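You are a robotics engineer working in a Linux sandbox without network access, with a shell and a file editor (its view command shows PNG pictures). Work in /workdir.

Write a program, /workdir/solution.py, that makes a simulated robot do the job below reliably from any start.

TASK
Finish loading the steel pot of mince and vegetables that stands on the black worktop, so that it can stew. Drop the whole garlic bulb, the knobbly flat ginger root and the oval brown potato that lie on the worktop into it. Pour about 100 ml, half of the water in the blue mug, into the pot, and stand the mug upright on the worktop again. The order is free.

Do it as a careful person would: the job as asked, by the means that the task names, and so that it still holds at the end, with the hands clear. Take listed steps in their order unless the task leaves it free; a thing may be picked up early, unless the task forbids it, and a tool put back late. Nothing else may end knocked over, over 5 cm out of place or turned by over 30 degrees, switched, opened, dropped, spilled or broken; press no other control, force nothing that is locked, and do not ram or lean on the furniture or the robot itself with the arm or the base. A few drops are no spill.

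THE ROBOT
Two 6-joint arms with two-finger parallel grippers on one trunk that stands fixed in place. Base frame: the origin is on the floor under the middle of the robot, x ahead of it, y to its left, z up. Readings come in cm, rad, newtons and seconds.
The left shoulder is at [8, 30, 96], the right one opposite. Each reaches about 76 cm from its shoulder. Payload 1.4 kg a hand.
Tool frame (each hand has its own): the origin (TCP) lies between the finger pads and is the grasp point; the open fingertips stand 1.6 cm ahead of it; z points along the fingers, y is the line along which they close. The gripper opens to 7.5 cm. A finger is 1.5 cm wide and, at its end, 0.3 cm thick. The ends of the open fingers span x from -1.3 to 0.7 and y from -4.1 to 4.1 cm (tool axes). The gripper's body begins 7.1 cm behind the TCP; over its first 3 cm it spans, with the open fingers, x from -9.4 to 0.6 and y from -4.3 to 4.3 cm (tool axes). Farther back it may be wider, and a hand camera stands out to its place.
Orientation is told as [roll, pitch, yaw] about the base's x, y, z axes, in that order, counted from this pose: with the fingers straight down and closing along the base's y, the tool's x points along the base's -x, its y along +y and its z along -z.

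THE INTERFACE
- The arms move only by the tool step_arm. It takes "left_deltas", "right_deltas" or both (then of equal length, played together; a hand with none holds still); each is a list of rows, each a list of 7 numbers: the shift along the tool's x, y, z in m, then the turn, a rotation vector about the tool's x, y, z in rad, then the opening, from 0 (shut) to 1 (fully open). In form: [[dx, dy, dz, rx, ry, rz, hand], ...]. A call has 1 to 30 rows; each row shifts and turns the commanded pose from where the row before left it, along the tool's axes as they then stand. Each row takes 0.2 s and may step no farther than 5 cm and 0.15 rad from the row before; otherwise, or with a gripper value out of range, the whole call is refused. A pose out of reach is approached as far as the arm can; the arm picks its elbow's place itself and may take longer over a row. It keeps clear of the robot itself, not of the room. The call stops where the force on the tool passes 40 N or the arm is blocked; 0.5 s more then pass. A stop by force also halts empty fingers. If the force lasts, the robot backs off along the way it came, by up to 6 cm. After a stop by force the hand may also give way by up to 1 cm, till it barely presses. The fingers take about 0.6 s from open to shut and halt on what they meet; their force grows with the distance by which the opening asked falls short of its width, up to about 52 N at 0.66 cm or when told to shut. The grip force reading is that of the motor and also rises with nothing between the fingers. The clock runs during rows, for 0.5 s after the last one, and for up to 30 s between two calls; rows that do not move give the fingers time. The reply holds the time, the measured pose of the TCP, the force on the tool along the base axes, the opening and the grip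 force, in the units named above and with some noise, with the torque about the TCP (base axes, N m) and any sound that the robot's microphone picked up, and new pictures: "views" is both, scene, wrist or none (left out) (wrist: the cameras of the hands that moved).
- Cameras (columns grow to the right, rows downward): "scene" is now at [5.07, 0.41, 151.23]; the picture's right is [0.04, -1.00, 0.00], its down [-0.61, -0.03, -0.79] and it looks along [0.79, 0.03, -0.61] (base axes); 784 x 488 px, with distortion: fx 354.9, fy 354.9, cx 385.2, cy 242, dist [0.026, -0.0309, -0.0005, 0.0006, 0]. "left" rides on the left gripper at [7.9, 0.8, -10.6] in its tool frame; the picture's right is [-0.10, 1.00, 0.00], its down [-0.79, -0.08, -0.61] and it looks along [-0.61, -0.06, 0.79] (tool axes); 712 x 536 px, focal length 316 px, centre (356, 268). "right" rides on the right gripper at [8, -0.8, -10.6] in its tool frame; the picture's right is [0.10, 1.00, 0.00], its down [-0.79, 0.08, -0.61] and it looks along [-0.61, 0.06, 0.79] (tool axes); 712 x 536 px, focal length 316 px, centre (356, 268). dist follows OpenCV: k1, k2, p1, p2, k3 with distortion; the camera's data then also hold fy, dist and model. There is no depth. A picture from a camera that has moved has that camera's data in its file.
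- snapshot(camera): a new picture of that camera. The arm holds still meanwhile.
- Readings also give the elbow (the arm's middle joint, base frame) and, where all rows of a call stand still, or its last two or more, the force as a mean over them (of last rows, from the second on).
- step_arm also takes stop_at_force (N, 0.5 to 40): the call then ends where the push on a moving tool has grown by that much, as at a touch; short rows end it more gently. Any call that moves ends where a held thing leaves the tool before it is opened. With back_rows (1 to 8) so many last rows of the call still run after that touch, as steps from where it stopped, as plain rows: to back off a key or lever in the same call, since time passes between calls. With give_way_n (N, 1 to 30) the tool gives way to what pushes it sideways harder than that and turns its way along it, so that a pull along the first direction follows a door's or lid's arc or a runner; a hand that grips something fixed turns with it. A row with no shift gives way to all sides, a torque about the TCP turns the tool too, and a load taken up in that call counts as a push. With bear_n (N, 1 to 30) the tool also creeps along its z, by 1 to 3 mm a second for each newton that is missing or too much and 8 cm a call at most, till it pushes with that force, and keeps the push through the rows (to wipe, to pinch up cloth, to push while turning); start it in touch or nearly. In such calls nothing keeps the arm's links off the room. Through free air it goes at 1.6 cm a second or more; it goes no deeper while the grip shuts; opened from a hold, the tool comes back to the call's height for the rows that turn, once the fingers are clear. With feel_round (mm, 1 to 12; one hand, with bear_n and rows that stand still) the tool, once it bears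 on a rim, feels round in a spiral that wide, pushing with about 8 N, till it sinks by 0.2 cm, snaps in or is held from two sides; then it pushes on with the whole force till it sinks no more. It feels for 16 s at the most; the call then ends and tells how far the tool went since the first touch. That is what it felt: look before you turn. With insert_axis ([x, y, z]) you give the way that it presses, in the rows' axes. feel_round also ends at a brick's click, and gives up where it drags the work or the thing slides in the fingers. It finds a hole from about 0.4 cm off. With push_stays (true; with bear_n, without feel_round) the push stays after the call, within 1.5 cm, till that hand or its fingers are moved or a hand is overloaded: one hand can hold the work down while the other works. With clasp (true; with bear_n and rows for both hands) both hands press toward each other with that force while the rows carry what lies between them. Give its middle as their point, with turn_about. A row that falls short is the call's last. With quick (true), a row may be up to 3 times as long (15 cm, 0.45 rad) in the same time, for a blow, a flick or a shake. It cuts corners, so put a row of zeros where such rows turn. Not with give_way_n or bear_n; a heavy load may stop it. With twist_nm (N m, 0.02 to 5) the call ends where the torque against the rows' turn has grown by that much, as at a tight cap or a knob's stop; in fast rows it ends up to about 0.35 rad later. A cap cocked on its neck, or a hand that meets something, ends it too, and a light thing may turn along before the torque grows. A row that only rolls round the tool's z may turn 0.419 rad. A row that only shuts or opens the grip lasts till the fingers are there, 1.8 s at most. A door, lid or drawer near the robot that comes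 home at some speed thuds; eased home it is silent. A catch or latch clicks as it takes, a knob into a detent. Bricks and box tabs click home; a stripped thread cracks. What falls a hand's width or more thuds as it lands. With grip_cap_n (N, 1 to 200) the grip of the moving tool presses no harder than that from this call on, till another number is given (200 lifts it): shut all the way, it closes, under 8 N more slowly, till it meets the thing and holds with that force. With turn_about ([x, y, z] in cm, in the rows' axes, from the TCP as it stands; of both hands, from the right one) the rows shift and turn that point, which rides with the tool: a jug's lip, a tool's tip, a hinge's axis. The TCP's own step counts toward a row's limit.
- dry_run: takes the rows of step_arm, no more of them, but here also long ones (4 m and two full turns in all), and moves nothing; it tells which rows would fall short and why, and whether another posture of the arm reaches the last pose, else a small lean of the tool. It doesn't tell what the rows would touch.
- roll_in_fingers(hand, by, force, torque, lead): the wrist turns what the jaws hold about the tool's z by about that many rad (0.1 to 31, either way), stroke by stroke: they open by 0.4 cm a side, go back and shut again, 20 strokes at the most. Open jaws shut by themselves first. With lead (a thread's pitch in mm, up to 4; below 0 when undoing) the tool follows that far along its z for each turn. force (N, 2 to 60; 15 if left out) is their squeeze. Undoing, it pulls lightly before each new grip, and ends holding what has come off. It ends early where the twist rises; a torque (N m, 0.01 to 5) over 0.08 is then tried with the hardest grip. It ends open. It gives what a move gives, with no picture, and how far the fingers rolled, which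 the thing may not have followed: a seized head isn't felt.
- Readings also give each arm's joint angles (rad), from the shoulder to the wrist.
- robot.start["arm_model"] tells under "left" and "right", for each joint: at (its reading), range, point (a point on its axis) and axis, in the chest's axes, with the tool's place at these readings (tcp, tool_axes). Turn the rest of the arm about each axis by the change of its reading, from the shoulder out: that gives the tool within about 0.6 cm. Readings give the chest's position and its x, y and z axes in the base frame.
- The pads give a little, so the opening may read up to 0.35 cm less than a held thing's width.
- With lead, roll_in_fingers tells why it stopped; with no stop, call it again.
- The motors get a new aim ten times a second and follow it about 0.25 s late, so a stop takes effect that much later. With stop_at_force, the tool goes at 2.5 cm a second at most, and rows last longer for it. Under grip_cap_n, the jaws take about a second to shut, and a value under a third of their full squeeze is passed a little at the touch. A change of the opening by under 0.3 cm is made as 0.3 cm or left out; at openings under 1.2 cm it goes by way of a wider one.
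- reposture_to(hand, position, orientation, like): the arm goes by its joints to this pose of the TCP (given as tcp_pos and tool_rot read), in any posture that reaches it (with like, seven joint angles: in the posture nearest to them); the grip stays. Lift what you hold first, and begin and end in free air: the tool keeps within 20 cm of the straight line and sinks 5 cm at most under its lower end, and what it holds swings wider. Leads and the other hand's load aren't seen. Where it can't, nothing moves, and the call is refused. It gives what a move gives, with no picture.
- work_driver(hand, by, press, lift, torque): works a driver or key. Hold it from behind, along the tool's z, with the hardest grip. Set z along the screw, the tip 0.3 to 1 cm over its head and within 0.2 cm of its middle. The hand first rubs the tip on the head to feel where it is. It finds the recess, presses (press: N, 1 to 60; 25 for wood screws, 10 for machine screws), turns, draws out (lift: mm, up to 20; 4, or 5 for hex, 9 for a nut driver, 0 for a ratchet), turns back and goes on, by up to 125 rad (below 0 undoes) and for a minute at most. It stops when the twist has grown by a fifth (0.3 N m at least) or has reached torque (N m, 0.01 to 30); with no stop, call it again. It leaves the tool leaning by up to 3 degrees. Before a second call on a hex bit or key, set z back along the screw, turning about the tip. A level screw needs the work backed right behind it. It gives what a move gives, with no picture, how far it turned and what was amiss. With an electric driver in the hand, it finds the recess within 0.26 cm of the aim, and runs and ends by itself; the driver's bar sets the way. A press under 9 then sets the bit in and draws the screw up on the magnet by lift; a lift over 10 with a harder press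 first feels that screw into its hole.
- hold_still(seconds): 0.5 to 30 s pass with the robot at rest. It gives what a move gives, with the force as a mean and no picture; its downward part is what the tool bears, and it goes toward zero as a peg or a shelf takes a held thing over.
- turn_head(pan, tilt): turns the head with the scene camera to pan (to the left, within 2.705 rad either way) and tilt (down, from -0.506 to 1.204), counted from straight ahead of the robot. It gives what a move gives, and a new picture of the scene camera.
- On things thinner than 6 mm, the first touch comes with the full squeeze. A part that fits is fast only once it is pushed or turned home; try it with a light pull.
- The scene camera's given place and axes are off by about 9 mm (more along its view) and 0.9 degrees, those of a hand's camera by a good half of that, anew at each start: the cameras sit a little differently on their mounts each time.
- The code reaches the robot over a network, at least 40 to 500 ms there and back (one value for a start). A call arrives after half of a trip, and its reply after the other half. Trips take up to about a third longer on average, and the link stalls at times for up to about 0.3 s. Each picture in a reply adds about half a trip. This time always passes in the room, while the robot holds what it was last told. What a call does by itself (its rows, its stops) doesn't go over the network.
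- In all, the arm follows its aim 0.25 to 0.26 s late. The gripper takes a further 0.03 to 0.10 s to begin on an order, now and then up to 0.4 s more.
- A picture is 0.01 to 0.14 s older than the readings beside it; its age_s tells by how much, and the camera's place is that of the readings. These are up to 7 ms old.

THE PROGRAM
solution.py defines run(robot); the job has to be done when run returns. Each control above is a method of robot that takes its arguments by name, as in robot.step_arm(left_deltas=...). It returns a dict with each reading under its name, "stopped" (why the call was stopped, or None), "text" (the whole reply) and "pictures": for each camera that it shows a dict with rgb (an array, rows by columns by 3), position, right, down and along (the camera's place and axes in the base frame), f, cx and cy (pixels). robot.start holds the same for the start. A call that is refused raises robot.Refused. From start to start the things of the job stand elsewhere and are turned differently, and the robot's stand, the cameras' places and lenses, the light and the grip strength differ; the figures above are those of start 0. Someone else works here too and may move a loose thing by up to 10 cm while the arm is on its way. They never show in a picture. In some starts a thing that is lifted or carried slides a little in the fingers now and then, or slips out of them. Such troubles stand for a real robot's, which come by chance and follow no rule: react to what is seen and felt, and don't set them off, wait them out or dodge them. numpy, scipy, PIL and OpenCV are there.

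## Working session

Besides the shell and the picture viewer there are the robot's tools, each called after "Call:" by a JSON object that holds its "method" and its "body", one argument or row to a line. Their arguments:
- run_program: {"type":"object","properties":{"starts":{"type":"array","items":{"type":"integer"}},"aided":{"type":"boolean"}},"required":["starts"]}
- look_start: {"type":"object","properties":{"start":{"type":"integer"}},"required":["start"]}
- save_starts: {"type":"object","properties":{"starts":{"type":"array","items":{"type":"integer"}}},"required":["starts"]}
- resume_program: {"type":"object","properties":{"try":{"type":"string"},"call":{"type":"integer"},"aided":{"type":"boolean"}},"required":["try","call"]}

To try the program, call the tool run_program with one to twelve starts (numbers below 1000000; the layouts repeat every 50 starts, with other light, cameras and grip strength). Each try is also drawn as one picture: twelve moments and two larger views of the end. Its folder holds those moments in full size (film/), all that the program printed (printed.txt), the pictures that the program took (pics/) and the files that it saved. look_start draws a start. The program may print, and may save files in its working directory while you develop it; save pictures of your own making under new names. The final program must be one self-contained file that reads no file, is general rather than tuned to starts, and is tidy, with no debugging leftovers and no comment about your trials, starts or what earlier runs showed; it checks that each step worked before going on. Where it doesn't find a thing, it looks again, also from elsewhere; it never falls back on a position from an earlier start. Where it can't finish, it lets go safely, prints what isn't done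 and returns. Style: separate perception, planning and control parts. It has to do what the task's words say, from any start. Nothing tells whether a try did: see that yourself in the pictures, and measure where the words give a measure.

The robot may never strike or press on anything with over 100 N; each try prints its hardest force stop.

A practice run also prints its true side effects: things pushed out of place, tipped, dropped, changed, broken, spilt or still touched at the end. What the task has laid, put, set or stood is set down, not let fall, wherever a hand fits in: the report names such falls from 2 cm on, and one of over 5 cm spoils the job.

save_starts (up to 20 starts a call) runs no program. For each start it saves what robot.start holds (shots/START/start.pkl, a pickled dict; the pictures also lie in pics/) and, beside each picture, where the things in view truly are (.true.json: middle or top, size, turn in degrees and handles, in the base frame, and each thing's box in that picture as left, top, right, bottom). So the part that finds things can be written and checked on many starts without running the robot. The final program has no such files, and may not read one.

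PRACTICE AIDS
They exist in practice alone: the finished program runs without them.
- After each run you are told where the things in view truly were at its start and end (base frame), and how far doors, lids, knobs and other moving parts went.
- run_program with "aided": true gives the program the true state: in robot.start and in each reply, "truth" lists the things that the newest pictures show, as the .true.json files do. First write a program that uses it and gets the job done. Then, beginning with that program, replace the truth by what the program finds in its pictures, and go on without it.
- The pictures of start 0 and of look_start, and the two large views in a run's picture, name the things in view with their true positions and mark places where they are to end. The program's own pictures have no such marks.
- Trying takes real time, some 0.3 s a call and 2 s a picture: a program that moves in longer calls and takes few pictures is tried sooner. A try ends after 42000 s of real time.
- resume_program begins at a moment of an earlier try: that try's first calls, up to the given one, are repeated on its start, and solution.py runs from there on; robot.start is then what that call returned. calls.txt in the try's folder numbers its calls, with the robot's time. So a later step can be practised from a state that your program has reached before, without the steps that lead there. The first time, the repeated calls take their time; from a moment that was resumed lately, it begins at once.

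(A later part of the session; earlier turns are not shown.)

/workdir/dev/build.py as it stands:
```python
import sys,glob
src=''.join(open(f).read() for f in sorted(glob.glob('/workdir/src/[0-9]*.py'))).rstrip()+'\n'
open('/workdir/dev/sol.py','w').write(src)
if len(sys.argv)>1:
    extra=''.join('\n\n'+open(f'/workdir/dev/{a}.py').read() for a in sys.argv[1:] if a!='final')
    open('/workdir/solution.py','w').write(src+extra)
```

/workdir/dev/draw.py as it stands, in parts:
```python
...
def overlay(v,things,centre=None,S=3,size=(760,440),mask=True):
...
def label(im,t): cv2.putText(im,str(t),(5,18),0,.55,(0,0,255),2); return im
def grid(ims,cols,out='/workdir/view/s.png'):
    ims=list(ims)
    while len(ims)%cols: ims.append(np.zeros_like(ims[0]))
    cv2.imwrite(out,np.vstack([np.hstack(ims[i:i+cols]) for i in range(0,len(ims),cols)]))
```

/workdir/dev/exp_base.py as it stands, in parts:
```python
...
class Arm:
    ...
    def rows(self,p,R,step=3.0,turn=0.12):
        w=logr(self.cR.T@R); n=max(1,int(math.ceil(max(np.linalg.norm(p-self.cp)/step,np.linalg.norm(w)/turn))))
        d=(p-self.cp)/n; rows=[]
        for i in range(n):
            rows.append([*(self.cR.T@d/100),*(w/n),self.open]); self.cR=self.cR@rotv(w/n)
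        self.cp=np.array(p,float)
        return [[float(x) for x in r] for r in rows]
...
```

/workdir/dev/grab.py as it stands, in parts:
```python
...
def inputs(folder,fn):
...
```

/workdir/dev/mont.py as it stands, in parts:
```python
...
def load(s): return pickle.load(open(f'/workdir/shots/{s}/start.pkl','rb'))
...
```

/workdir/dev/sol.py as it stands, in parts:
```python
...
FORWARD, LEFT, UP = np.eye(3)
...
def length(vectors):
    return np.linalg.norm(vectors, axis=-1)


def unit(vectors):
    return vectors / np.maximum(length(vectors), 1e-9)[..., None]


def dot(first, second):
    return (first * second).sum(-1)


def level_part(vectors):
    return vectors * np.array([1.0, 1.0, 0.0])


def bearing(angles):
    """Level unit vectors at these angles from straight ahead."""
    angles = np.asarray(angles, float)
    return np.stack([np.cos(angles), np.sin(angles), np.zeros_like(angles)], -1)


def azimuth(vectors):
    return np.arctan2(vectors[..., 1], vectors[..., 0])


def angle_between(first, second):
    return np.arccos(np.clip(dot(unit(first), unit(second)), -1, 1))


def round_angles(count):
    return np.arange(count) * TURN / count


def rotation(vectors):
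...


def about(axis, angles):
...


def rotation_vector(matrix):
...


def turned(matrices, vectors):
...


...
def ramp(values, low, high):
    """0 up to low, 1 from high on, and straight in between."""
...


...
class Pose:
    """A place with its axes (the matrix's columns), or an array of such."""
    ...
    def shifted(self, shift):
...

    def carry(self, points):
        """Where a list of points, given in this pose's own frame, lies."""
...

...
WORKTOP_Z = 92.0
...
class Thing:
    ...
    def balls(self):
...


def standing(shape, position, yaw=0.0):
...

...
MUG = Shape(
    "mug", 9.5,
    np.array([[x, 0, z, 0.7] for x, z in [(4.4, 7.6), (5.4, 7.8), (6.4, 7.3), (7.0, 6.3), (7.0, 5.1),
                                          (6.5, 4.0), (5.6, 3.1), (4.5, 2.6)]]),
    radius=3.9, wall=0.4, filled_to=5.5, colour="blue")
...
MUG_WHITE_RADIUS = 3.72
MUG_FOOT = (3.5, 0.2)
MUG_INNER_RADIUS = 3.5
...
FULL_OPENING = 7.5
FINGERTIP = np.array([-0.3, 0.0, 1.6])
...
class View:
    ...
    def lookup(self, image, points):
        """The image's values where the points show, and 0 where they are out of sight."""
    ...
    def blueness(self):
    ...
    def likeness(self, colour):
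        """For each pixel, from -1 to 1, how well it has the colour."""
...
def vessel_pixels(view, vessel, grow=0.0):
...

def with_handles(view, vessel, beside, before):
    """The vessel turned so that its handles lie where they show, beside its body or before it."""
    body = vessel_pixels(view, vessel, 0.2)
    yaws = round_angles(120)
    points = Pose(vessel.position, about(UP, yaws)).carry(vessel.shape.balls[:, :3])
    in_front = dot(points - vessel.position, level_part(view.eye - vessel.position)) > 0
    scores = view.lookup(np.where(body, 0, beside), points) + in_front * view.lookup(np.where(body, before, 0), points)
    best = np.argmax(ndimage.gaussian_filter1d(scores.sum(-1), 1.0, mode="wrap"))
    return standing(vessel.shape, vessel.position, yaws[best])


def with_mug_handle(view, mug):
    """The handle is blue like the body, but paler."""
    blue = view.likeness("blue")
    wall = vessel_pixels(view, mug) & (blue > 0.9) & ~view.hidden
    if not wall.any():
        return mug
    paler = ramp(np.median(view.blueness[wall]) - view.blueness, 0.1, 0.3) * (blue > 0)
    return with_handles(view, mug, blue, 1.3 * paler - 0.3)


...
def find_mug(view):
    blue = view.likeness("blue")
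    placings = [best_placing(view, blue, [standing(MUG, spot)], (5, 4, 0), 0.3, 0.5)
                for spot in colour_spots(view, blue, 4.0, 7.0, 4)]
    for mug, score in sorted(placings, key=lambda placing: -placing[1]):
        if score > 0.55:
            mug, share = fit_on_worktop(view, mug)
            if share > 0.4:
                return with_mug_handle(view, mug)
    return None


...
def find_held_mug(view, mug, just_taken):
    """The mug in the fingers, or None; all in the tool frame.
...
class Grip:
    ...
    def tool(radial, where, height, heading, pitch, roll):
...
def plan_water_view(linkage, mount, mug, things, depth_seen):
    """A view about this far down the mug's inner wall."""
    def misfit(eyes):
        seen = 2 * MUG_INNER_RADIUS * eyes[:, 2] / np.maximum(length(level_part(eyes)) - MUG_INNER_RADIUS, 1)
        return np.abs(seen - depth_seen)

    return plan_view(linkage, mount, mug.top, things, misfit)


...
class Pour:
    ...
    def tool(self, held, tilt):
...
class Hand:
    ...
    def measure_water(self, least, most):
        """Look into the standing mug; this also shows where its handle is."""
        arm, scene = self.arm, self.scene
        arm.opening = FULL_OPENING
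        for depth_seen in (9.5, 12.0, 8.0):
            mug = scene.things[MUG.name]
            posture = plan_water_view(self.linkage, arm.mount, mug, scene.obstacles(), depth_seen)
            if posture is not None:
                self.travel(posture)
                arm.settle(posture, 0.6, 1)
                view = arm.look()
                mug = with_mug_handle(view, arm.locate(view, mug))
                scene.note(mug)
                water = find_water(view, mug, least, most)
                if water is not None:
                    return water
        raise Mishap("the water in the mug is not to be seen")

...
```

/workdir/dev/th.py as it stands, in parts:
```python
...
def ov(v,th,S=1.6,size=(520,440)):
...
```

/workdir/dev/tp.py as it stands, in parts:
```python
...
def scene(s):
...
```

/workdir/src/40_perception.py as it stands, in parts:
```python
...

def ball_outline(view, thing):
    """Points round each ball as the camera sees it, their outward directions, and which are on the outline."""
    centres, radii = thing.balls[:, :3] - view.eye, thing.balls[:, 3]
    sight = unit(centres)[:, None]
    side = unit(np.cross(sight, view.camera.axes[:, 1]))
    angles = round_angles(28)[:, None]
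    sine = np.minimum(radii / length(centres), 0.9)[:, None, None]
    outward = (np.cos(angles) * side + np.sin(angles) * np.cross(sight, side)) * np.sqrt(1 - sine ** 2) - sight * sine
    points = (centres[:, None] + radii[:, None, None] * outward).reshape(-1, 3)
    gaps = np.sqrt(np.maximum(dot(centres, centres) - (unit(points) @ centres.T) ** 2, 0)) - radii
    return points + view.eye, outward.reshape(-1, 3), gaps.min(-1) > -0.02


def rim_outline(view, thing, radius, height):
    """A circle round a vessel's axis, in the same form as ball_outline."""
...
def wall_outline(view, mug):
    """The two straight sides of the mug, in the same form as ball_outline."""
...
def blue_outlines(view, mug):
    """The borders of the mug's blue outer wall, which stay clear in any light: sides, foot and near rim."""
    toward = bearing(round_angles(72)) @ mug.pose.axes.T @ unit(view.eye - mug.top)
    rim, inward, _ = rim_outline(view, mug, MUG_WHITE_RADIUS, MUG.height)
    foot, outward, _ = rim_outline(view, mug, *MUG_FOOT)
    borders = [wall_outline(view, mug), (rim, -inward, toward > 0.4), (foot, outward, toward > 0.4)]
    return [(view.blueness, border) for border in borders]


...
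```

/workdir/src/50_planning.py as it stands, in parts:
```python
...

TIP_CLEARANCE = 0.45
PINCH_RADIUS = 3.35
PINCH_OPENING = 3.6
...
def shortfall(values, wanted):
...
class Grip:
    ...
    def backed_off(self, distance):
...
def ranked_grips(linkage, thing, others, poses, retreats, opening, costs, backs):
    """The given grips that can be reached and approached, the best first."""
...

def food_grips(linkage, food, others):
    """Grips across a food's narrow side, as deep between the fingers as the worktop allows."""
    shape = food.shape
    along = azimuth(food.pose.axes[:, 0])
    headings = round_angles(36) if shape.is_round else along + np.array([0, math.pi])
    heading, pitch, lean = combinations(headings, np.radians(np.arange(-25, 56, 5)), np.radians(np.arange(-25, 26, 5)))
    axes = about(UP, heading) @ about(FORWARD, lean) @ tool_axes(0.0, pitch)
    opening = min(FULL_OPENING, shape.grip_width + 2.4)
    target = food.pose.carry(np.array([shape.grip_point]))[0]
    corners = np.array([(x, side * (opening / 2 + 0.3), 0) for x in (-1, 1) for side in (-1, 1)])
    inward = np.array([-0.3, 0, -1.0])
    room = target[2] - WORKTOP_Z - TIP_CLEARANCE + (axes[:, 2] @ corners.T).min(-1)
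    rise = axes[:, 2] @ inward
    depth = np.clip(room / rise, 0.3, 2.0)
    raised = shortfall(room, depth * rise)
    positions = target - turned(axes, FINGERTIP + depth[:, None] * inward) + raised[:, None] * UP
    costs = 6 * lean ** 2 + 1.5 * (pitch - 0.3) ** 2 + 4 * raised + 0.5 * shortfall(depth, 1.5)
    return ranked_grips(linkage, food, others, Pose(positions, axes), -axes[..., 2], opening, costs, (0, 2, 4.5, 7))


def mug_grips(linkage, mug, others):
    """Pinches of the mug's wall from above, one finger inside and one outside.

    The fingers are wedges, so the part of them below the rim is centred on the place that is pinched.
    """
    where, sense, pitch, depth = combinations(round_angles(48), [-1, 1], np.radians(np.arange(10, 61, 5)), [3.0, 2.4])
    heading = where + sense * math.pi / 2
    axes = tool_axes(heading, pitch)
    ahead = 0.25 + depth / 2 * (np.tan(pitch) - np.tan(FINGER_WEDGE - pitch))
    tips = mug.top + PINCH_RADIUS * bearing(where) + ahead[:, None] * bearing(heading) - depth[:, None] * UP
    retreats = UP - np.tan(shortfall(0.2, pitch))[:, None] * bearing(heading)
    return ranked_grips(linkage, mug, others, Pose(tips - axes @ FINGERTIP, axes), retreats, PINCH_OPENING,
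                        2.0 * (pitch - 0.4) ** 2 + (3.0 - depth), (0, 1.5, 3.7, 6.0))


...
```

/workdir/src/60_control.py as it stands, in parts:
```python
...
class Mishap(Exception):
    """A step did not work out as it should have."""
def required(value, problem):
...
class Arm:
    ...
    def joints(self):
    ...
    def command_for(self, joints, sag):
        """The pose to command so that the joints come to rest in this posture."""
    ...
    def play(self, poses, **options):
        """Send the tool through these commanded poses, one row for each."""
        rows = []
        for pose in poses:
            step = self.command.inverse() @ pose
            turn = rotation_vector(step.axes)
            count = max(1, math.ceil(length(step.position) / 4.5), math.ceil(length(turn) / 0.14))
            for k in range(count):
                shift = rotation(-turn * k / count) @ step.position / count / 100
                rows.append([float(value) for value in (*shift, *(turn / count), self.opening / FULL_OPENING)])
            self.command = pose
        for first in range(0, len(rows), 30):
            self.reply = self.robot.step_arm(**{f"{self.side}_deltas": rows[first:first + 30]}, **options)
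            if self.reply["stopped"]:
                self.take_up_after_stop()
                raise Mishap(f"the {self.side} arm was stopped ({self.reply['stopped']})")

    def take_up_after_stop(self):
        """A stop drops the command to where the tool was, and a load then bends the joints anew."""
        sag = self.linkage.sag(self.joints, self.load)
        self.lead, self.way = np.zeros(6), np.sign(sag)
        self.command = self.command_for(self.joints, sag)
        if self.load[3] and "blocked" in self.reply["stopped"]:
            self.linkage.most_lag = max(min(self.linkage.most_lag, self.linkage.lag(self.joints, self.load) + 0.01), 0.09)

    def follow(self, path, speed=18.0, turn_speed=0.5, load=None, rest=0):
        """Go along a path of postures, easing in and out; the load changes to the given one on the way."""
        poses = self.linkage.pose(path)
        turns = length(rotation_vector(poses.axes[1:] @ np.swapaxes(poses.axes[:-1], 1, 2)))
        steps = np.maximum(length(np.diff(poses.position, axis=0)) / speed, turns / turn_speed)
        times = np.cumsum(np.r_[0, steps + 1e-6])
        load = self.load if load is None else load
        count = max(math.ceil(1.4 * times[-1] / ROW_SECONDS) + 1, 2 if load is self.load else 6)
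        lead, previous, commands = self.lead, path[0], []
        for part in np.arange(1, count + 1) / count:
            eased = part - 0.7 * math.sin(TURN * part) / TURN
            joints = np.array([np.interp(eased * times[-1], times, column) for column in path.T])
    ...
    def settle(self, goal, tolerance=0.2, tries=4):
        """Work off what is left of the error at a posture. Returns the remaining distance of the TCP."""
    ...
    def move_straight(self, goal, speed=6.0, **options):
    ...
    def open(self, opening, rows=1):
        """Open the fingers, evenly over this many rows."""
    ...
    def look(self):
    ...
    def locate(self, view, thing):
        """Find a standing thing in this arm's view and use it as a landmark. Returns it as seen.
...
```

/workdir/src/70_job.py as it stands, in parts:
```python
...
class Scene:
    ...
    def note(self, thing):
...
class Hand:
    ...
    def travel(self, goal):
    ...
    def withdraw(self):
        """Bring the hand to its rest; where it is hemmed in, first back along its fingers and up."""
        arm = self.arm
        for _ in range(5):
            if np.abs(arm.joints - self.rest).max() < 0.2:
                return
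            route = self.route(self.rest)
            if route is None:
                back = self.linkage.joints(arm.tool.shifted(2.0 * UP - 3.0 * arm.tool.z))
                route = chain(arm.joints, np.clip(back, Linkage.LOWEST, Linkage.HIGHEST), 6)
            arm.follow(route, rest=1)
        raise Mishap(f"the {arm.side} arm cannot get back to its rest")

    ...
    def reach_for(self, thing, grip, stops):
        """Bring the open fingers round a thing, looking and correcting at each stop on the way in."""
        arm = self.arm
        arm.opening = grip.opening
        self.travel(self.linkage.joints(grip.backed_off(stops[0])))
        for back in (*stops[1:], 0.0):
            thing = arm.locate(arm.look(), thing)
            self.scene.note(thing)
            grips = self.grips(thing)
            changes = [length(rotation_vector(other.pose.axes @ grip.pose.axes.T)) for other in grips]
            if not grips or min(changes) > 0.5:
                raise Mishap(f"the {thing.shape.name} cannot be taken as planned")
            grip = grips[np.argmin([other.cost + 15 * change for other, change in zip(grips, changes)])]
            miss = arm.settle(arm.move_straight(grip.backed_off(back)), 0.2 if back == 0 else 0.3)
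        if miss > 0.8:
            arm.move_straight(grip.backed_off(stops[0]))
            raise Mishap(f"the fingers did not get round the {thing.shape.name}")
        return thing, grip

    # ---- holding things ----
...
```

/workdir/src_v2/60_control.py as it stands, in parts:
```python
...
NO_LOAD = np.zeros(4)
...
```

```bash
cd /workdir; cp -r src src_v3; python3 - <<'EOF'
import re
def sub(path, old, new, count=1):
    s=open(path).read()
    assert s.count(old)>=1, (path, old)
    assert count!=1 or s.count(old)==1, (path, old, s.count(old))
    open(path,'w').write(s.replace(old,new))
C='src/60_control.py'; J='src/70_job.py'; PL='src/50_planning.py'; PE='src/40_perception.py'
sub(C,'''            for k in range(count):
                shift = rotation(-turn * k / count) @ step.position / count / 100
                rows.append([float(value) for value in (*shift, *(turn / count), self.opening / FULL_OPENING)])
            self.command = pose
        for first in range(0, len(rows), 30):
            self.reply = self.robot.step_arm(**{f"{self.side}_deltas": rows[first:first + 30]}, **options)
            if self.reply["stopped"]:
                self.take_up_after_stop()
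                raise Mishap(f"the {self.side} arm was stopped ({self.reply['stopped']})")

    def take_up_after_stop(self):
        """A stop drops the command to where the tool was, and a load then bends the joints anew."""
        sag = self.linkage.sag(self.joints, self.load)
        self.lead, self.way = np.zeros(6), np.sign(sag)
        self.command = self.command_for(self.joints, sag)
        if self.load[3] and "blocked" in self.reply["stopped"]:
            self.linkage.most_lag = max(min(self.linkage.most_lag, self.linkage.lag(self.joints, self.load) + 0.01), 0.09)
''','''            for k in range(count):
                shift = rotation(-turn * k / count) @ step.position / count / 100
                rows.append([float(value) for value in (*shift, *(turn / count), grip)])
            self.command = pose
        for first in range(0, len(rows), 30):
            try:
                self.reply = self.robot.step_arm(**{f"{self.side}_deltas": rows[first:first + 30]}, **options)
                reason = self.reply["stopped"]
            except self.robot.Refused as refusal:
                reason = str(refusal)
            if reason:
                self.take_up_after_stop(reason)
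                raise Mishap(f"the {self.side} arm was stopped ({reason})")

    def take_up_after_stop(self, reason):
        """A stop drops the command to where the tool was, and a load that is left bends the joints anew."""
        if "left the tool" in reason:
            self.load = NO_LOAD
        if self.load[3] and "blocked" in reason:
            lag = self.linkage.lag(self.joints, self.load)
            self.linkage.most_lag = np.clip(lag + 0.01, 0.09, self.linkage.most_lag)
        self.way = np.sign(self.linkage.sag(self.joints, self.load))
        self.infer_command()

    def infer_command(self):
        """Take the command to be what holds the arm, free in the air, where it is."""
        self.lead = np.zeros(6)
        self.command = self.command_for(self.joints, self.linkage.sag(self.joints, self.load))
''')
sub(C,'''        rows = []
        for pose in poses:''','''        rows, grip = [], np.clip(self.opening / FULL_OPENING, 0, 1)
        for pose in poses:''')
sub(J,'''            if np.abs(arm.joints - self.rest).max() < 0.2:
                return
''','''            off_rest = np.abs(arm.joints - self.rest).max()
            if off_rest < 0.2:
                return arm.infer_command() if off_rest > 0.035 else None
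''')
sub(J,'''            thing = arm.locate(arm.look(), thing)
            self.scene.note(thing)
            grips = self.grips(thing)
            changes = [length(rotation_vector(other.pose.axes @ grip.pose.axes.T)) for other in grips]
            if not grips or min(changes) > 0.5:
                raise Mishap(f"the {thing.shape.name} cannot be taken as planned")
            grip = grips[np.argmin([other.cost + 15 * change for other, change in zip(grips, changes)])]
            miss = arm.settle(arm.move_straight(grip.backed_off(back)), 0.2 if back == 0 else 0.3)
        if miss > 0.8:
            arm.move_straight(grip.backed_off(stops[0]))
            raise Mishap(f"the fingers did not get round the {thing.shape.name}")
        return thing, grip
''','''            arm.settle(posture, 0.8, 2)
            seen = arm.locate(arm.look(), thing)
            self.scene.note(seen)
            grip = nearest_grip(self.grips(seen), grip.pose.shifted(seen.position - thing.position))
            thing, grip = seen, required(grip, f"the {thing.shape.name} cannot be taken as planned")
            posture = arm.move_straight(grip.backed_off(back))
            if arm.settle(posture, 0.2 if back == 0 else 0.3) > 0.8:
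                arm.move_straight(grip.backed_off(stops[0]))
                raise Mishap(f"the fingers did not get round the {thing.shape.name}")
        return thing, grip
''')
sub(J,'''        self.travel(self.linkage.joints(grip.backed_off(stops[0])))
''','''        posture = self.linkage.joints(grip.backed_off(stops[0]))
        self.travel(posture)
''')
sub(PL,'''def food_grips(''','''def nearest_grip(grips, pose):
    """A good one of the grips that differs little from the pose, or None."""
    changes = [length(rotation_vector(grip.pose.axes @ pose.axes.T)) + length(grip.pose.position - pose.position) / 8
               for grip in grips]
    near = [(grip.cost + 15 * change, grip) for grip, change in zip(grips, changes) if change < 0.7]
    return min(near, key=lambda choice: choice[0])[1] if near else None


def food_grips(''')
sub(PL,'TIP_CLEARANCE = 0.45','TIP_CLEARANCE = 0.1')
sub(PL,'''    room = target[2] - WORKTOP_Z - TIP_CLEARANCE + (axes[:, 2] @ corners.T).min(-1)
    rise = axes[:, 2] @ inward
    depth = np.clip(room / rise, 0.3, 2.0)
    raised = shortfall(room, depth * rise)
    positions = target - turned(axes, FINGERTIP + depth[:, None] * inward) + raised[:, None] * UP
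    costs = 6 * lean ** 2 + 1.5 * (pitch - 0.3) ** 2 + 4 * raised + 0.5 * shortfall(depth, 1.5)
''','''    to_low_corner = -np.clip(axes[:, 2, :1], -0.4, 0.4) * FORWARD
    lowest = (axes[:, 2] @ corners.T).min(-1) - dot(axes[:, 2], to_low_corner)
    room, rise = target[2] + lowest - WORKTOP_Z - TIP_CLEARANCE, axes[:, 2] @ inward
    depth = np.clip(room / rise, 0.3, 2.0)
    raised = shortfall(room, depth * rise)
    positions = target - turned(axes, FINGERTIP + to_low_corner + depth[:, None] * inward) + raised[:, None] * UP
    costs = (6 * lean ** 2 + 1.5 * (pitch - 0.3) ** 2 + 4 * raised
             + 0.5 * shortfall(depth, 1.5) + 2 * shortfall(depth, 1.0))
''')
sub(PL,'''    return ranked_grips(linkage, mug, others, Pose(tips - axes @ FINGERTIP, axes), retreats, PINCH_OPENING,
                        2.0 * (pitch - 0.4) ** 2 + (3.0 - depth), (0, 1.5, 3.7, 6.0))
''','''    costs = 2 * (pitch - 0.4) ** 2 + 8 * shortfall(0.75, pitch) ** 2 + (3.0 - depth)
    return ranked_grips(linkage, mug, others, Pose(tips - axes @ FINGERTIP, axes), retreats, PINCH_OPENING, costs,
                        (0, 1.5, 3.7, 6.0))
''')
sub(PE,'''    rim, inward, _ = rim_outline(view, mug, MUG_WHITE_RADIUS, MUG.height)
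    foot, outward, _ = rim_outline(view, mug, *MUG_FOOT)
    borders = [wall_outline(view, mug), (rim, -inward, toward > 0.4), (foot, outward, toward > 0.4)]
    return [(view.blueness, border) for border in borders]
''','''    borders = [wall_outline(view, mug)]
    for circle, away in (((MUG_WHITE_RADIUS, MUG.height), mug.pose.z), (MUG_FOOT, -mug.pose.z)):
        points, across, _ = rim_outline(view, mug, *circle)
        borders.append((points, across * np.sign(across @ away)[:, None], toward > 0.4))
    return [(view.blueness, (points, outward, shown & (sight_gaps(view, mug, points) > 0.5)))
            for points, outward, shown in borders]
''')
sub(PE,'''def ball_outline(view, thing):''','''def sight_gaps(view, thing, points):
    """By how much the line of sight to each point misses the thing's balls."""
    centres = thing.balls[:, :3] - view.eye
    squares = dot(centres, centres) - (unit(points - view.eye) @ centres.T) ** 2
    return (np.sqrt(np.maximum(squares, 0)) - thing.balls[:, 3]).min(-1)


def ball_outline(view, thing):''')
sub(PE,'''    points = (centres[:, None] + radii[:, None, None] * outward).reshape(-1, 3)
    gaps = np.sqrt(np.maximum(dot(centres, centres) - (unit(points) @ centres.T) ** 2, 0)) - radii
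    return points + view.eye, outward.reshape(-1, 3), gaps.min(-1) > -0.02
''','''    points = view.eye + (centres[:, None] + radii[:, None, None] * outward).reshape(-1, 3)
    return points, outward.reshape(-1, 3), sight_gaps(view, thing, points) > -0.02
''')
EOF
python3 dev/build.py; cat dev/th.py | head -40; cat dev/draw.py; cat dev/replay.py
```

```text
import sys,pickle,time; sys.path.insert(0,'/workdir/dev')
import sol; from sol import *
from draw import *
np.set_printoptions(suppress=True,precision=2,linewidth=200)
D=pickle.load(open('/workdir/dev/held7.pkl','rb'))
def vw(o):
    v=View(o['pic']); v.camera=Pose(*o['mount']); hide_hand(v,Pose(np.zeros(3),np.eye(3)),o['width']); return v
def ov(v,th,S=1.6,size=(520,440)):
    im=v.rgb[:,:,::-1].clip(0,255).astype(np.uint8).copy()
    u=v.project(th.position+5*th.pose.z); o=np.array(size)/2-S*u
    im=cv2.warpAffine(im,np.array([[S,0,o[0]],[0,S,o[1]]]),size,flags=cv2.INTER_CUBIC)
    P=np.vstack([o_[0][o_[2]] for _,o_ in blue_outlines(v,th)]+[th.balls[:,:3]])
    for p in v.project(P)*S+o: cv2.circle(im,(int(p[0]*4),int(p[1]*4)),5,(0,255,0),-1,cv2.LINE_AA,2)
    return im
if __name__=='__main__':
    ims=[]
    fo=sol.fit_outline; SH=[]
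    def g(*a,**k): r=fo(*a,**k); SH.append(round(float(r[1]),2)); return r
    sol.fit_outline=g
    for o in D:
        first=o['i'] in(61,101,134)
        if first: h=Thing(MUG,Pose(*o['held']))
        v=vw(o); t=time.time(); SH.clear()
        f=find_held_mug(v,h,first)
        if first: h0=f
        print(o['i'],'top',(h0.pose.inverse()@f.pose).carry(np.array([9.5*UP]))[0]-9.5*UP,'rot(tool)',np.degrees(rotation_vector(f.pose.axes@h0.pose.axes.T)),'tilt %.1f'%np.degrees(angle_between((Pose(*o['tool'])@f.pose).z,UP)),o['truth']['tilt'],'share',SH,'%.1fs'%(time.time()-t),'depth %.2f'%dot(f.top-FINGERTIP,f.pose.z),o['width'])
        if o['i'] in(63,66,71,76,149,153): ims.append(label(ov(v,f),o['i']))
        h=f
    grid(ims,3)
from sol import *
def overlay(v,things,centre=None,S=3,size=(760,440),mask=True):
    im=v.rgb[:,:,::-1].copy()
    if mask: im[v.hidden]=im[v.hidden]*.6+np.array([60,0,0])
    im=im.clip(0,255).astype(np.uint8)
    u=v.centre if centre is None else v.project(np.asarray(centre,float)); o=np.array(size)/2-S*u
    im=cv2.warpAffine(im,np.array([[S,0,o[0]],[0,S,o[1]]]),size,flags=cv2.INTER_CUBIC if S>1 else cv2.INTER_AREA)
    for th in things:
        if th is None: continue
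        if th.shape is BOTTLE: P=[rim_outline(v,th,4.4,h)[0] for h in (0,15)]
        else:
            P=[o_[0][o_[2]] for _,o_ in outlines(v,th)]
            if th.shape.radius: P.append(th.balls[:,:3])
        for p in v.project(np.vstack(P))*S+o: cv2.circle(im,(int(p[0]*4),int(p[1]*4)),4,(0,255,0),-1,cv2.LINE_AA,2)
    return im
def label(im,t): cv2.putText(im,str(t),(5,18),0,.55,(0,0,255),2); return im
def grid(ims,cols,out='/workdir/view/s.png'):
    ims=list(ims)
    while len(ims)%cols: ims.append(np.zeros_like(ims[0]))
    cv2.imwrite(out,np.vstack([np.hstack(ims[i:i+cols]) for i in range(0,len(ims),cols)]))
"""replay(run_dir, hooks): run that try's own solution.py against its recorded replies."""
import pickle,os,types,sys,numpy as np
def replay(folder,patch=None):
    folder=os.path.abspath(folder); start,calls=pickle.load(open(folder+'/calls.pkl','rb'))
    os.makedirs('/tmp/rp',exist_ok=True); old=os.getcwd(); os.chdir('/tmp/rp')
    m=types.ModuleType('old'); sys.modules['old']=m
    exec(compile(open(folder+'/solution.py').read(),'old','exec'),m.__dict__)
    m._STATE['replay']=True
    class R:
        class Refused(Exception): pass
        def __init__(s): s.start=start; s.i=0
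        def __getattr__(s,n):
            def f(**k):
                c=calls[s.i]; s.i+=1
                assert c[0]==n,(s.i,c[0],n)
                return c[2]
            return f
    r=R()
    if patch: patch(m,r)
    m.run(r); os.chdir(old); return m
```

```bash
cd /workdir; python3 - <<'EOF'
def sub(path, old, new):
    s=open(path).read()
    assert s.count(old)==1, (path, old, s.count(old))
    open(path,'w').write(s.replace(old,new))
C='src/60_control.py'; J='src/70_job.py'; PL='src/50_planning.py'; PE='src/40_perception.py'
sub(PL,'np.clip(room / rise, 0.3, 2.0)','np.clip(room / rise, 0.3, 1.6)')
sub(PE,'''def with_handles(view, vessel, beside, before):
    """The vessel turned so that its handles lie where they show, beside its body or before it."""
    body = vessel_pixels(view, vessel, 0.2)
    yaws = round_angles(120)
    points = Pose(vessel.position, about(UP, yaws)).carry(vessel.shape.balls[:, :3])
    in_front = dot(points - vessel.position, level_part(view.eye - vessel.position)) > 0
    scores = view.lookup(np.where(body, 0, beside), points) + in_front * view.lookup(np.where(body, before, 0), points)
    best = np.argmax(ndimage.gaussian_filter1d(scores.sum(-1), 1.0, mode="wrap"))
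    return standing(vessel.shape, vessel.position, yaws[best])


def with_mug_handle(view, mug):
    """The handle is blue like the body, but paler."""
    blue = view.likeness("blue")
    wall = vessel_pixels(view, mug) & (blue > 0.9) & ~view.hidden
    if not wall.any():
        return mug
    paler = ramp(np.median(view.blueness[wall]) - view.blueness, 0.1, 0.3) * (blue > 0)
    return with_handles(view, mug, blue, 1.3 * paler - 0.3)
''','''def with_handles(view, vessel, beside, before=0.0, trust=0.0):
    """The vessel turned so that its handles lie where the images show them, beside its body or before it.

    Where they show in neither, trust favours the line along which they were thought to lie.
    """
    body = vessel_pixels(view, vessel, 0.2)
    yaws = round_angles(120)
    points = Pose(vessel.position, about(UP, yaws)).carry(vessel.shape.balls[:, :3])
    in_front = dot(points - vessel.position, level_part(view.eye - vessel.position)) > 0
    scores = view.lookup(np.where(body, 0, beside), points) + in_front * view.lookup(np.where(body, before, 0), points)
    agreement = bearing(yaws) @ vessel.pose.axes[:, 0]
    scores = ndimage.gaussian_filter1d(scores.sum(-1), 1.0, mode="wrap") + trust * (agreement ** 2 + 0.2 * agreement)
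    return standing(vessel.shape, vessel.position, yaws[np.argmax(scores)])
''')
sub(PE,'''                return with_mug_handle(view, mug)
''','''                return with_handles(view, standing(MUG, mug.position, azimuth(mug.position - view.eye)), blue, trust=1.0)
''')
sub(J,'''mug = with_mug_handle(view, arm.locate(view, mug))''','''mug = with_handles(view, arm.locate(view, mug), view.likeness("blue"), trust=1.0)''')
sub(PL,'''    """A view about this far down the mug's inner wall."""
    def misfit(eyes):
        seen = 2 * MUG_INNER_RADIUS * eyes[:, 2] / np.maximum(length(level_part(eyes)) - MUG_INNER_RADIUS, 1)
        return np.abs(seen - depth_seen)
''','''    """A view about this far down the mug's inner wall, with the handle to one side."""
    def misfit(eyes):
        seen = 2 * MUG_INNER_RADIUS * eyes[:, 2] / np.maximum(length(level_part(eyes)) - MUG_INNER_RADIUS, 1)
        return np.abs(seen - depth_seen) + 5 * shortfall(0.5, np.abs(unit(level_part(eyes)) @ mug.pose.axes[:, 0]))
''')
EOF
python3 dev/build.py
cat > dev/t3.py <<'EOF'
import sys; sys.path.insert(0,'/workdir/dev')
import sol; from sol import *
from grab import inputs
from draw import *
np.set_printoptions(suppress=True,precision=2,linewidth=200)
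def tr(c,name='mug'):
    t=c['truth']
    if isinstance(t,dict): t=t.get('things',t)
    for x in t or []:
        if x['name']==name: return x
ims=[]
for r in ('011_start14','011_start18','011_start50','011_start54'):
    f='/workdir/runs/'+r
    ws=inputs(f,'find_water'); hs=inputs(f,'find_mug')
    for c in ws[:3]:
        h=[x for x in hs if x['i']<c['i']][-1]; m=find_mug(h['args'][0]); v,mug=c['args'][:2]
        y0=azimuth(m.pose.axes[:,0]); m2=with_handles(v,standing(MUG,mug.position,y0),v.likeness('blue'),trust=1.0)
        t=tr(c) or tr(h)
        print(r,c['i'],'head %.0f hand %.0f'%(np.degrees(y0),np.degrees(azimuth(m2.pose.axes[:,0]))),'truth',t and t.get('turn',t),'eye az %.0f'%np.degrees(azimuth(mug.position-v.eye)))
        if len(ims)<12: ims.append(label(overlay(v,[m2],None,0.55,(392,295)),r+' %d'%c['i']))
grid(ims,4)
EOF
python3 dev/t3.py
```

```text
011_start14 88 head -132 hand -132 truth {'name': 'mug', 'centre': [64.5, -26.3, 96.7], 'size': [11.6, 7.8, 9.5], 'yaw': -131.0, 'tilt': 0, 'foot_top_z': [92.0, 101.5], 'handles': [[61.0, -30.3, 97.5]]} eye az -28
011_start14 131 head -135 hand -135 truth {'name': 'mug', 'centre': [64.6, -26.1, 96.7], 'size': [11.6, 7.8, 9.5], 'yaw': -136.0, 'tilt': 0, 'foot_top_z': [92.0, 101.5], 'handles': [[60.8, -29.8, 97.5]]} eye az -23
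011_start18 67 head -18 hand -12 truth {'name': 'mug', 'centre': [67.0, -18.6, 96.7], 'size': [11.6, 7.8, 9.5], 'yaw': -11.0, 'tilt': 0, 'foot_top_z': [92.0, 101.5], 'handles': [[72.2, -19.7, 97.5]]} eye az 31
011_start18 93 head 0 hand 12 truth {'name': 'mug', 'centre': [56.7, 0.3, 96.7], 'size': [11.6, 7.8, 9.5], 'yaw': 16.0, 'tilt': 0, 'foot_top_z': [92.0, 101.5], 'handles': [[61.9, 1.7, 97.5]]} eye az -61
011_start18 134 head 0 hand 3 truth {'name': 'mug', 'centre': [56.5, -1.0, 96.7], 'size': [11.6, 7.8, 9.5], 'yaw': 7.0, 'tilt': 0, 'foot_top_z': [92.0, 101.5], 'handles': [[61.8, -0.4, 97.5]]} eye az 64
011_start50 79 head -99 hand -99 truth {'name': 'mug', 'centre': [64.9, -16.5, 96.7], 'size': [11.6, 7.8, 9.5], 'yaw': -96.0, 'tilt': 0, 'foot_top_z': [92.0, 101.5], 'handles': [[64.4, -21.8, 97.5]]} eye az 41
011_start50 101 head -99 hand -96 truth {'name': 'mug', 'centre': [64.6, -22.2, 96.7], 'size': [11.6, 7.8, 9.5], 'yaw': -95.0, 'tilt': 0, 'foot_top_z': [92.0, 101.5], 'handles': [[64.2, -27.6, 97.5]]} eye az -24
011_start50 134 head -42 hand -39 truth {'name': 'mug', 'centre': [54.5, -8.1, 96.7], 'size': [11.6, 7.8, 9.5], 'yaw': -38.0, 'tilt': 0, 'foot_top_z': [92.0, 101.5], 'handles': [[58.7, -11.4, 97.5]]} eye az 55
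011_start54 87 head -27 hand 165 truth {'name': 'mug', 'centre': [55.3, -25.2, 96.7], 'size': [11.6, 7.8, 9.5], 'yaw': 166.0, 'tilt': 0, 'foot_top_z': [92.0, 101.5], 'handles': [[50.1, -23.8, 97.5]]} eye az 11
011_start54 109 head -21 hand 174 truth {'name': 'mug', 'centre': [56.4, -19.3, 96.7], 'size': [11.6, 7.8, 9.5], 'yaw': 174.0, 'tilt': 0, 'foot_top_z': [92.0, 101.5], 'handles': [[51.1, -18.7, 97.5]]} eye az 26
011_start54 122 head -18 hand 171 truth {'name': 'mug', 'centre': [58.1, -19.7, 96.7], 'size': [11.6, 7.8, 9.5], 'yaw': 172.0, 'tilt': 0, 'foot_top_z': [92.0, 101.5], 'handles': [[52.8, -19.0, 97.5]]} eye az 31
```

```bash
cd /workdir; cat > dev/t4.py <<'EOF'
import sys,time; sys.path.insert(0,'/workdir/dev')
import sol; from sol import *
from grab import inputs
from draw import *
from th import ov
np.set_printoptions(suppress=True,precision=2,linewidth=200)
def tr(c,name='mug'):
    t=c['truth']
    if isinstance(t,dict): t=t.get('things',t)
    for x in t or []:
        if x['name']==name: return x
ims=[]
for r in sys.argv[1:]:
    f='/workdir/runs/'+r
    for c in inputs(f,'find_held_mug'):
        v,m,first=c['args']; t0=time.time()
        if not first and prev is not None: m=prev
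        n=find_held_mug(v,m,first); prev=n; tool=Pose(*c['tool']); t=tr(c)
        tl=lambda x: 'None' if x is None else '%.1f'%np.degrees(angle_between((tool@x.pose).z,UP))
        print(r,c['i'],first,'old',tl(c['res']),'new',tl(n),'truth',t and t['tilt'],'centre err',n and t and (tool@n.pose).carry(np.array([[1.9,0,4.75]]))[0]-t['centre'],'%.1fs'%(time.time()-t0))
        if n is not None and t and abs(float(tl(n))-t['tilt'])>2.0 and len(ims)<6: ims.append(label(ov(v,n),r+' %d'%c['i']))
if ims: grid(ims,3)
EOF
python3 dev/t4.py 011_start14 011_start18 011_start50 011_start54
```

```text
011_start14 96 True old 2.7 new 0.2 truth 1 centre err [ 1.03 -1.01 -0.09] 0.3s
011_start14 100 False old 2.3 new 4.5 truth 4 centre err [ 1.02 -1.02 -0.03] 0.2s
011_start14 104 False old 39.4 new 40.4 truth 40 centre err [ 0.9  -0.91 -0.01] 0.2s
011_start14 109 False old 58.6 new 59.4 truth 59 centre err [ 0.76 -0.69  0.11] 0.2s
011_start14 117 False old 0.7 new 2.9 truth 2 centre err [ 0.98 -1.2  -0.  ] 0.2s
011_start18 74 True old 2.8 new 0.5 truth 0 centre err [-2.99 -1.49 -0.09] 0.3s
011_start18 78 False old 4.8 new 6.9 truth 5 centre err [-3.23 -1.38 -0.23] 0.2s
011_start18 81 False old 0.5 new 2.6 truth 1 centre err [-2.53 -2.29 -0.18] 0.2s
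011_start18 101 True old 2.0 new 2.2 truth 0 centre err [-0.7   0.54 -0.37] 0.3s
011_start18 104 False old 9.8 new 9.3 truth 8 centre err [-0.95  0.15  0.11] 0.2s
011_start18 108 False old 38.4 new 39.0 truth 38 centre err [-0.63  0.23 -0.17] 0.2s
011_start18 112 False old 58.1 new 59.0 truth 59 centre err [-0.95 -0.03 -0.2 ] 0.3s
011_start18 121 False old 1.3 new 2.7 truth 3 centre err [-0.69  0.23 -0.07] 0.2s
011_start50 92 True old None new None truth 3 centre err None 0.1s
011_start50 111 True old 3.3 new 2.4 truth 0 centre err [ 0.8  -0.99 -0.46] 0.3s
011_start50 116 False old 1.2 new 2.3 truth 4 centre err [ 0.82 -1.12 -0.43] 0.3s
011_start50 120 False old 16.7 new 17.6 truth 14 centre err [ 0.78 -1.93 -0.2 ] 0.3s
011_start50 145 True old 2.5 new 0.1 truth 1 centre err [ 0.87 -0.73 -0.12] 0.3s
011_start50 149 False old 4.2 new 6.3 truth 6 centre err [ 0.65 -0.83  0.09] 0.3s
011_start50 153 False old 38.9 new 39.6 truth 40 centre err [ 0.91 -0.15  0.2 ] 0.3s
011_start50 158 False old 58.3 new 58.6 truth 59 centre err [0.9  0.06 0.13] 0.3s
011_start50 166 False old 0.5 new 1.9 truth 1 centre err [ 0.72 -0.62 -0.09] 0.3s
011_start54 95 True old 5.2 new 0.5 truth 1 centre err [-0.07 -0.32 -0.22] 0.4s
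011_start54 98 False old 1.2 new 4.5 truth 5 centre err [-0.19 -0.05 -0.13] 0.3s
```

```bash
cd /workdir; python3 dev/build.py rec; python3 -c "import solution"
```

```text
(no output)
```

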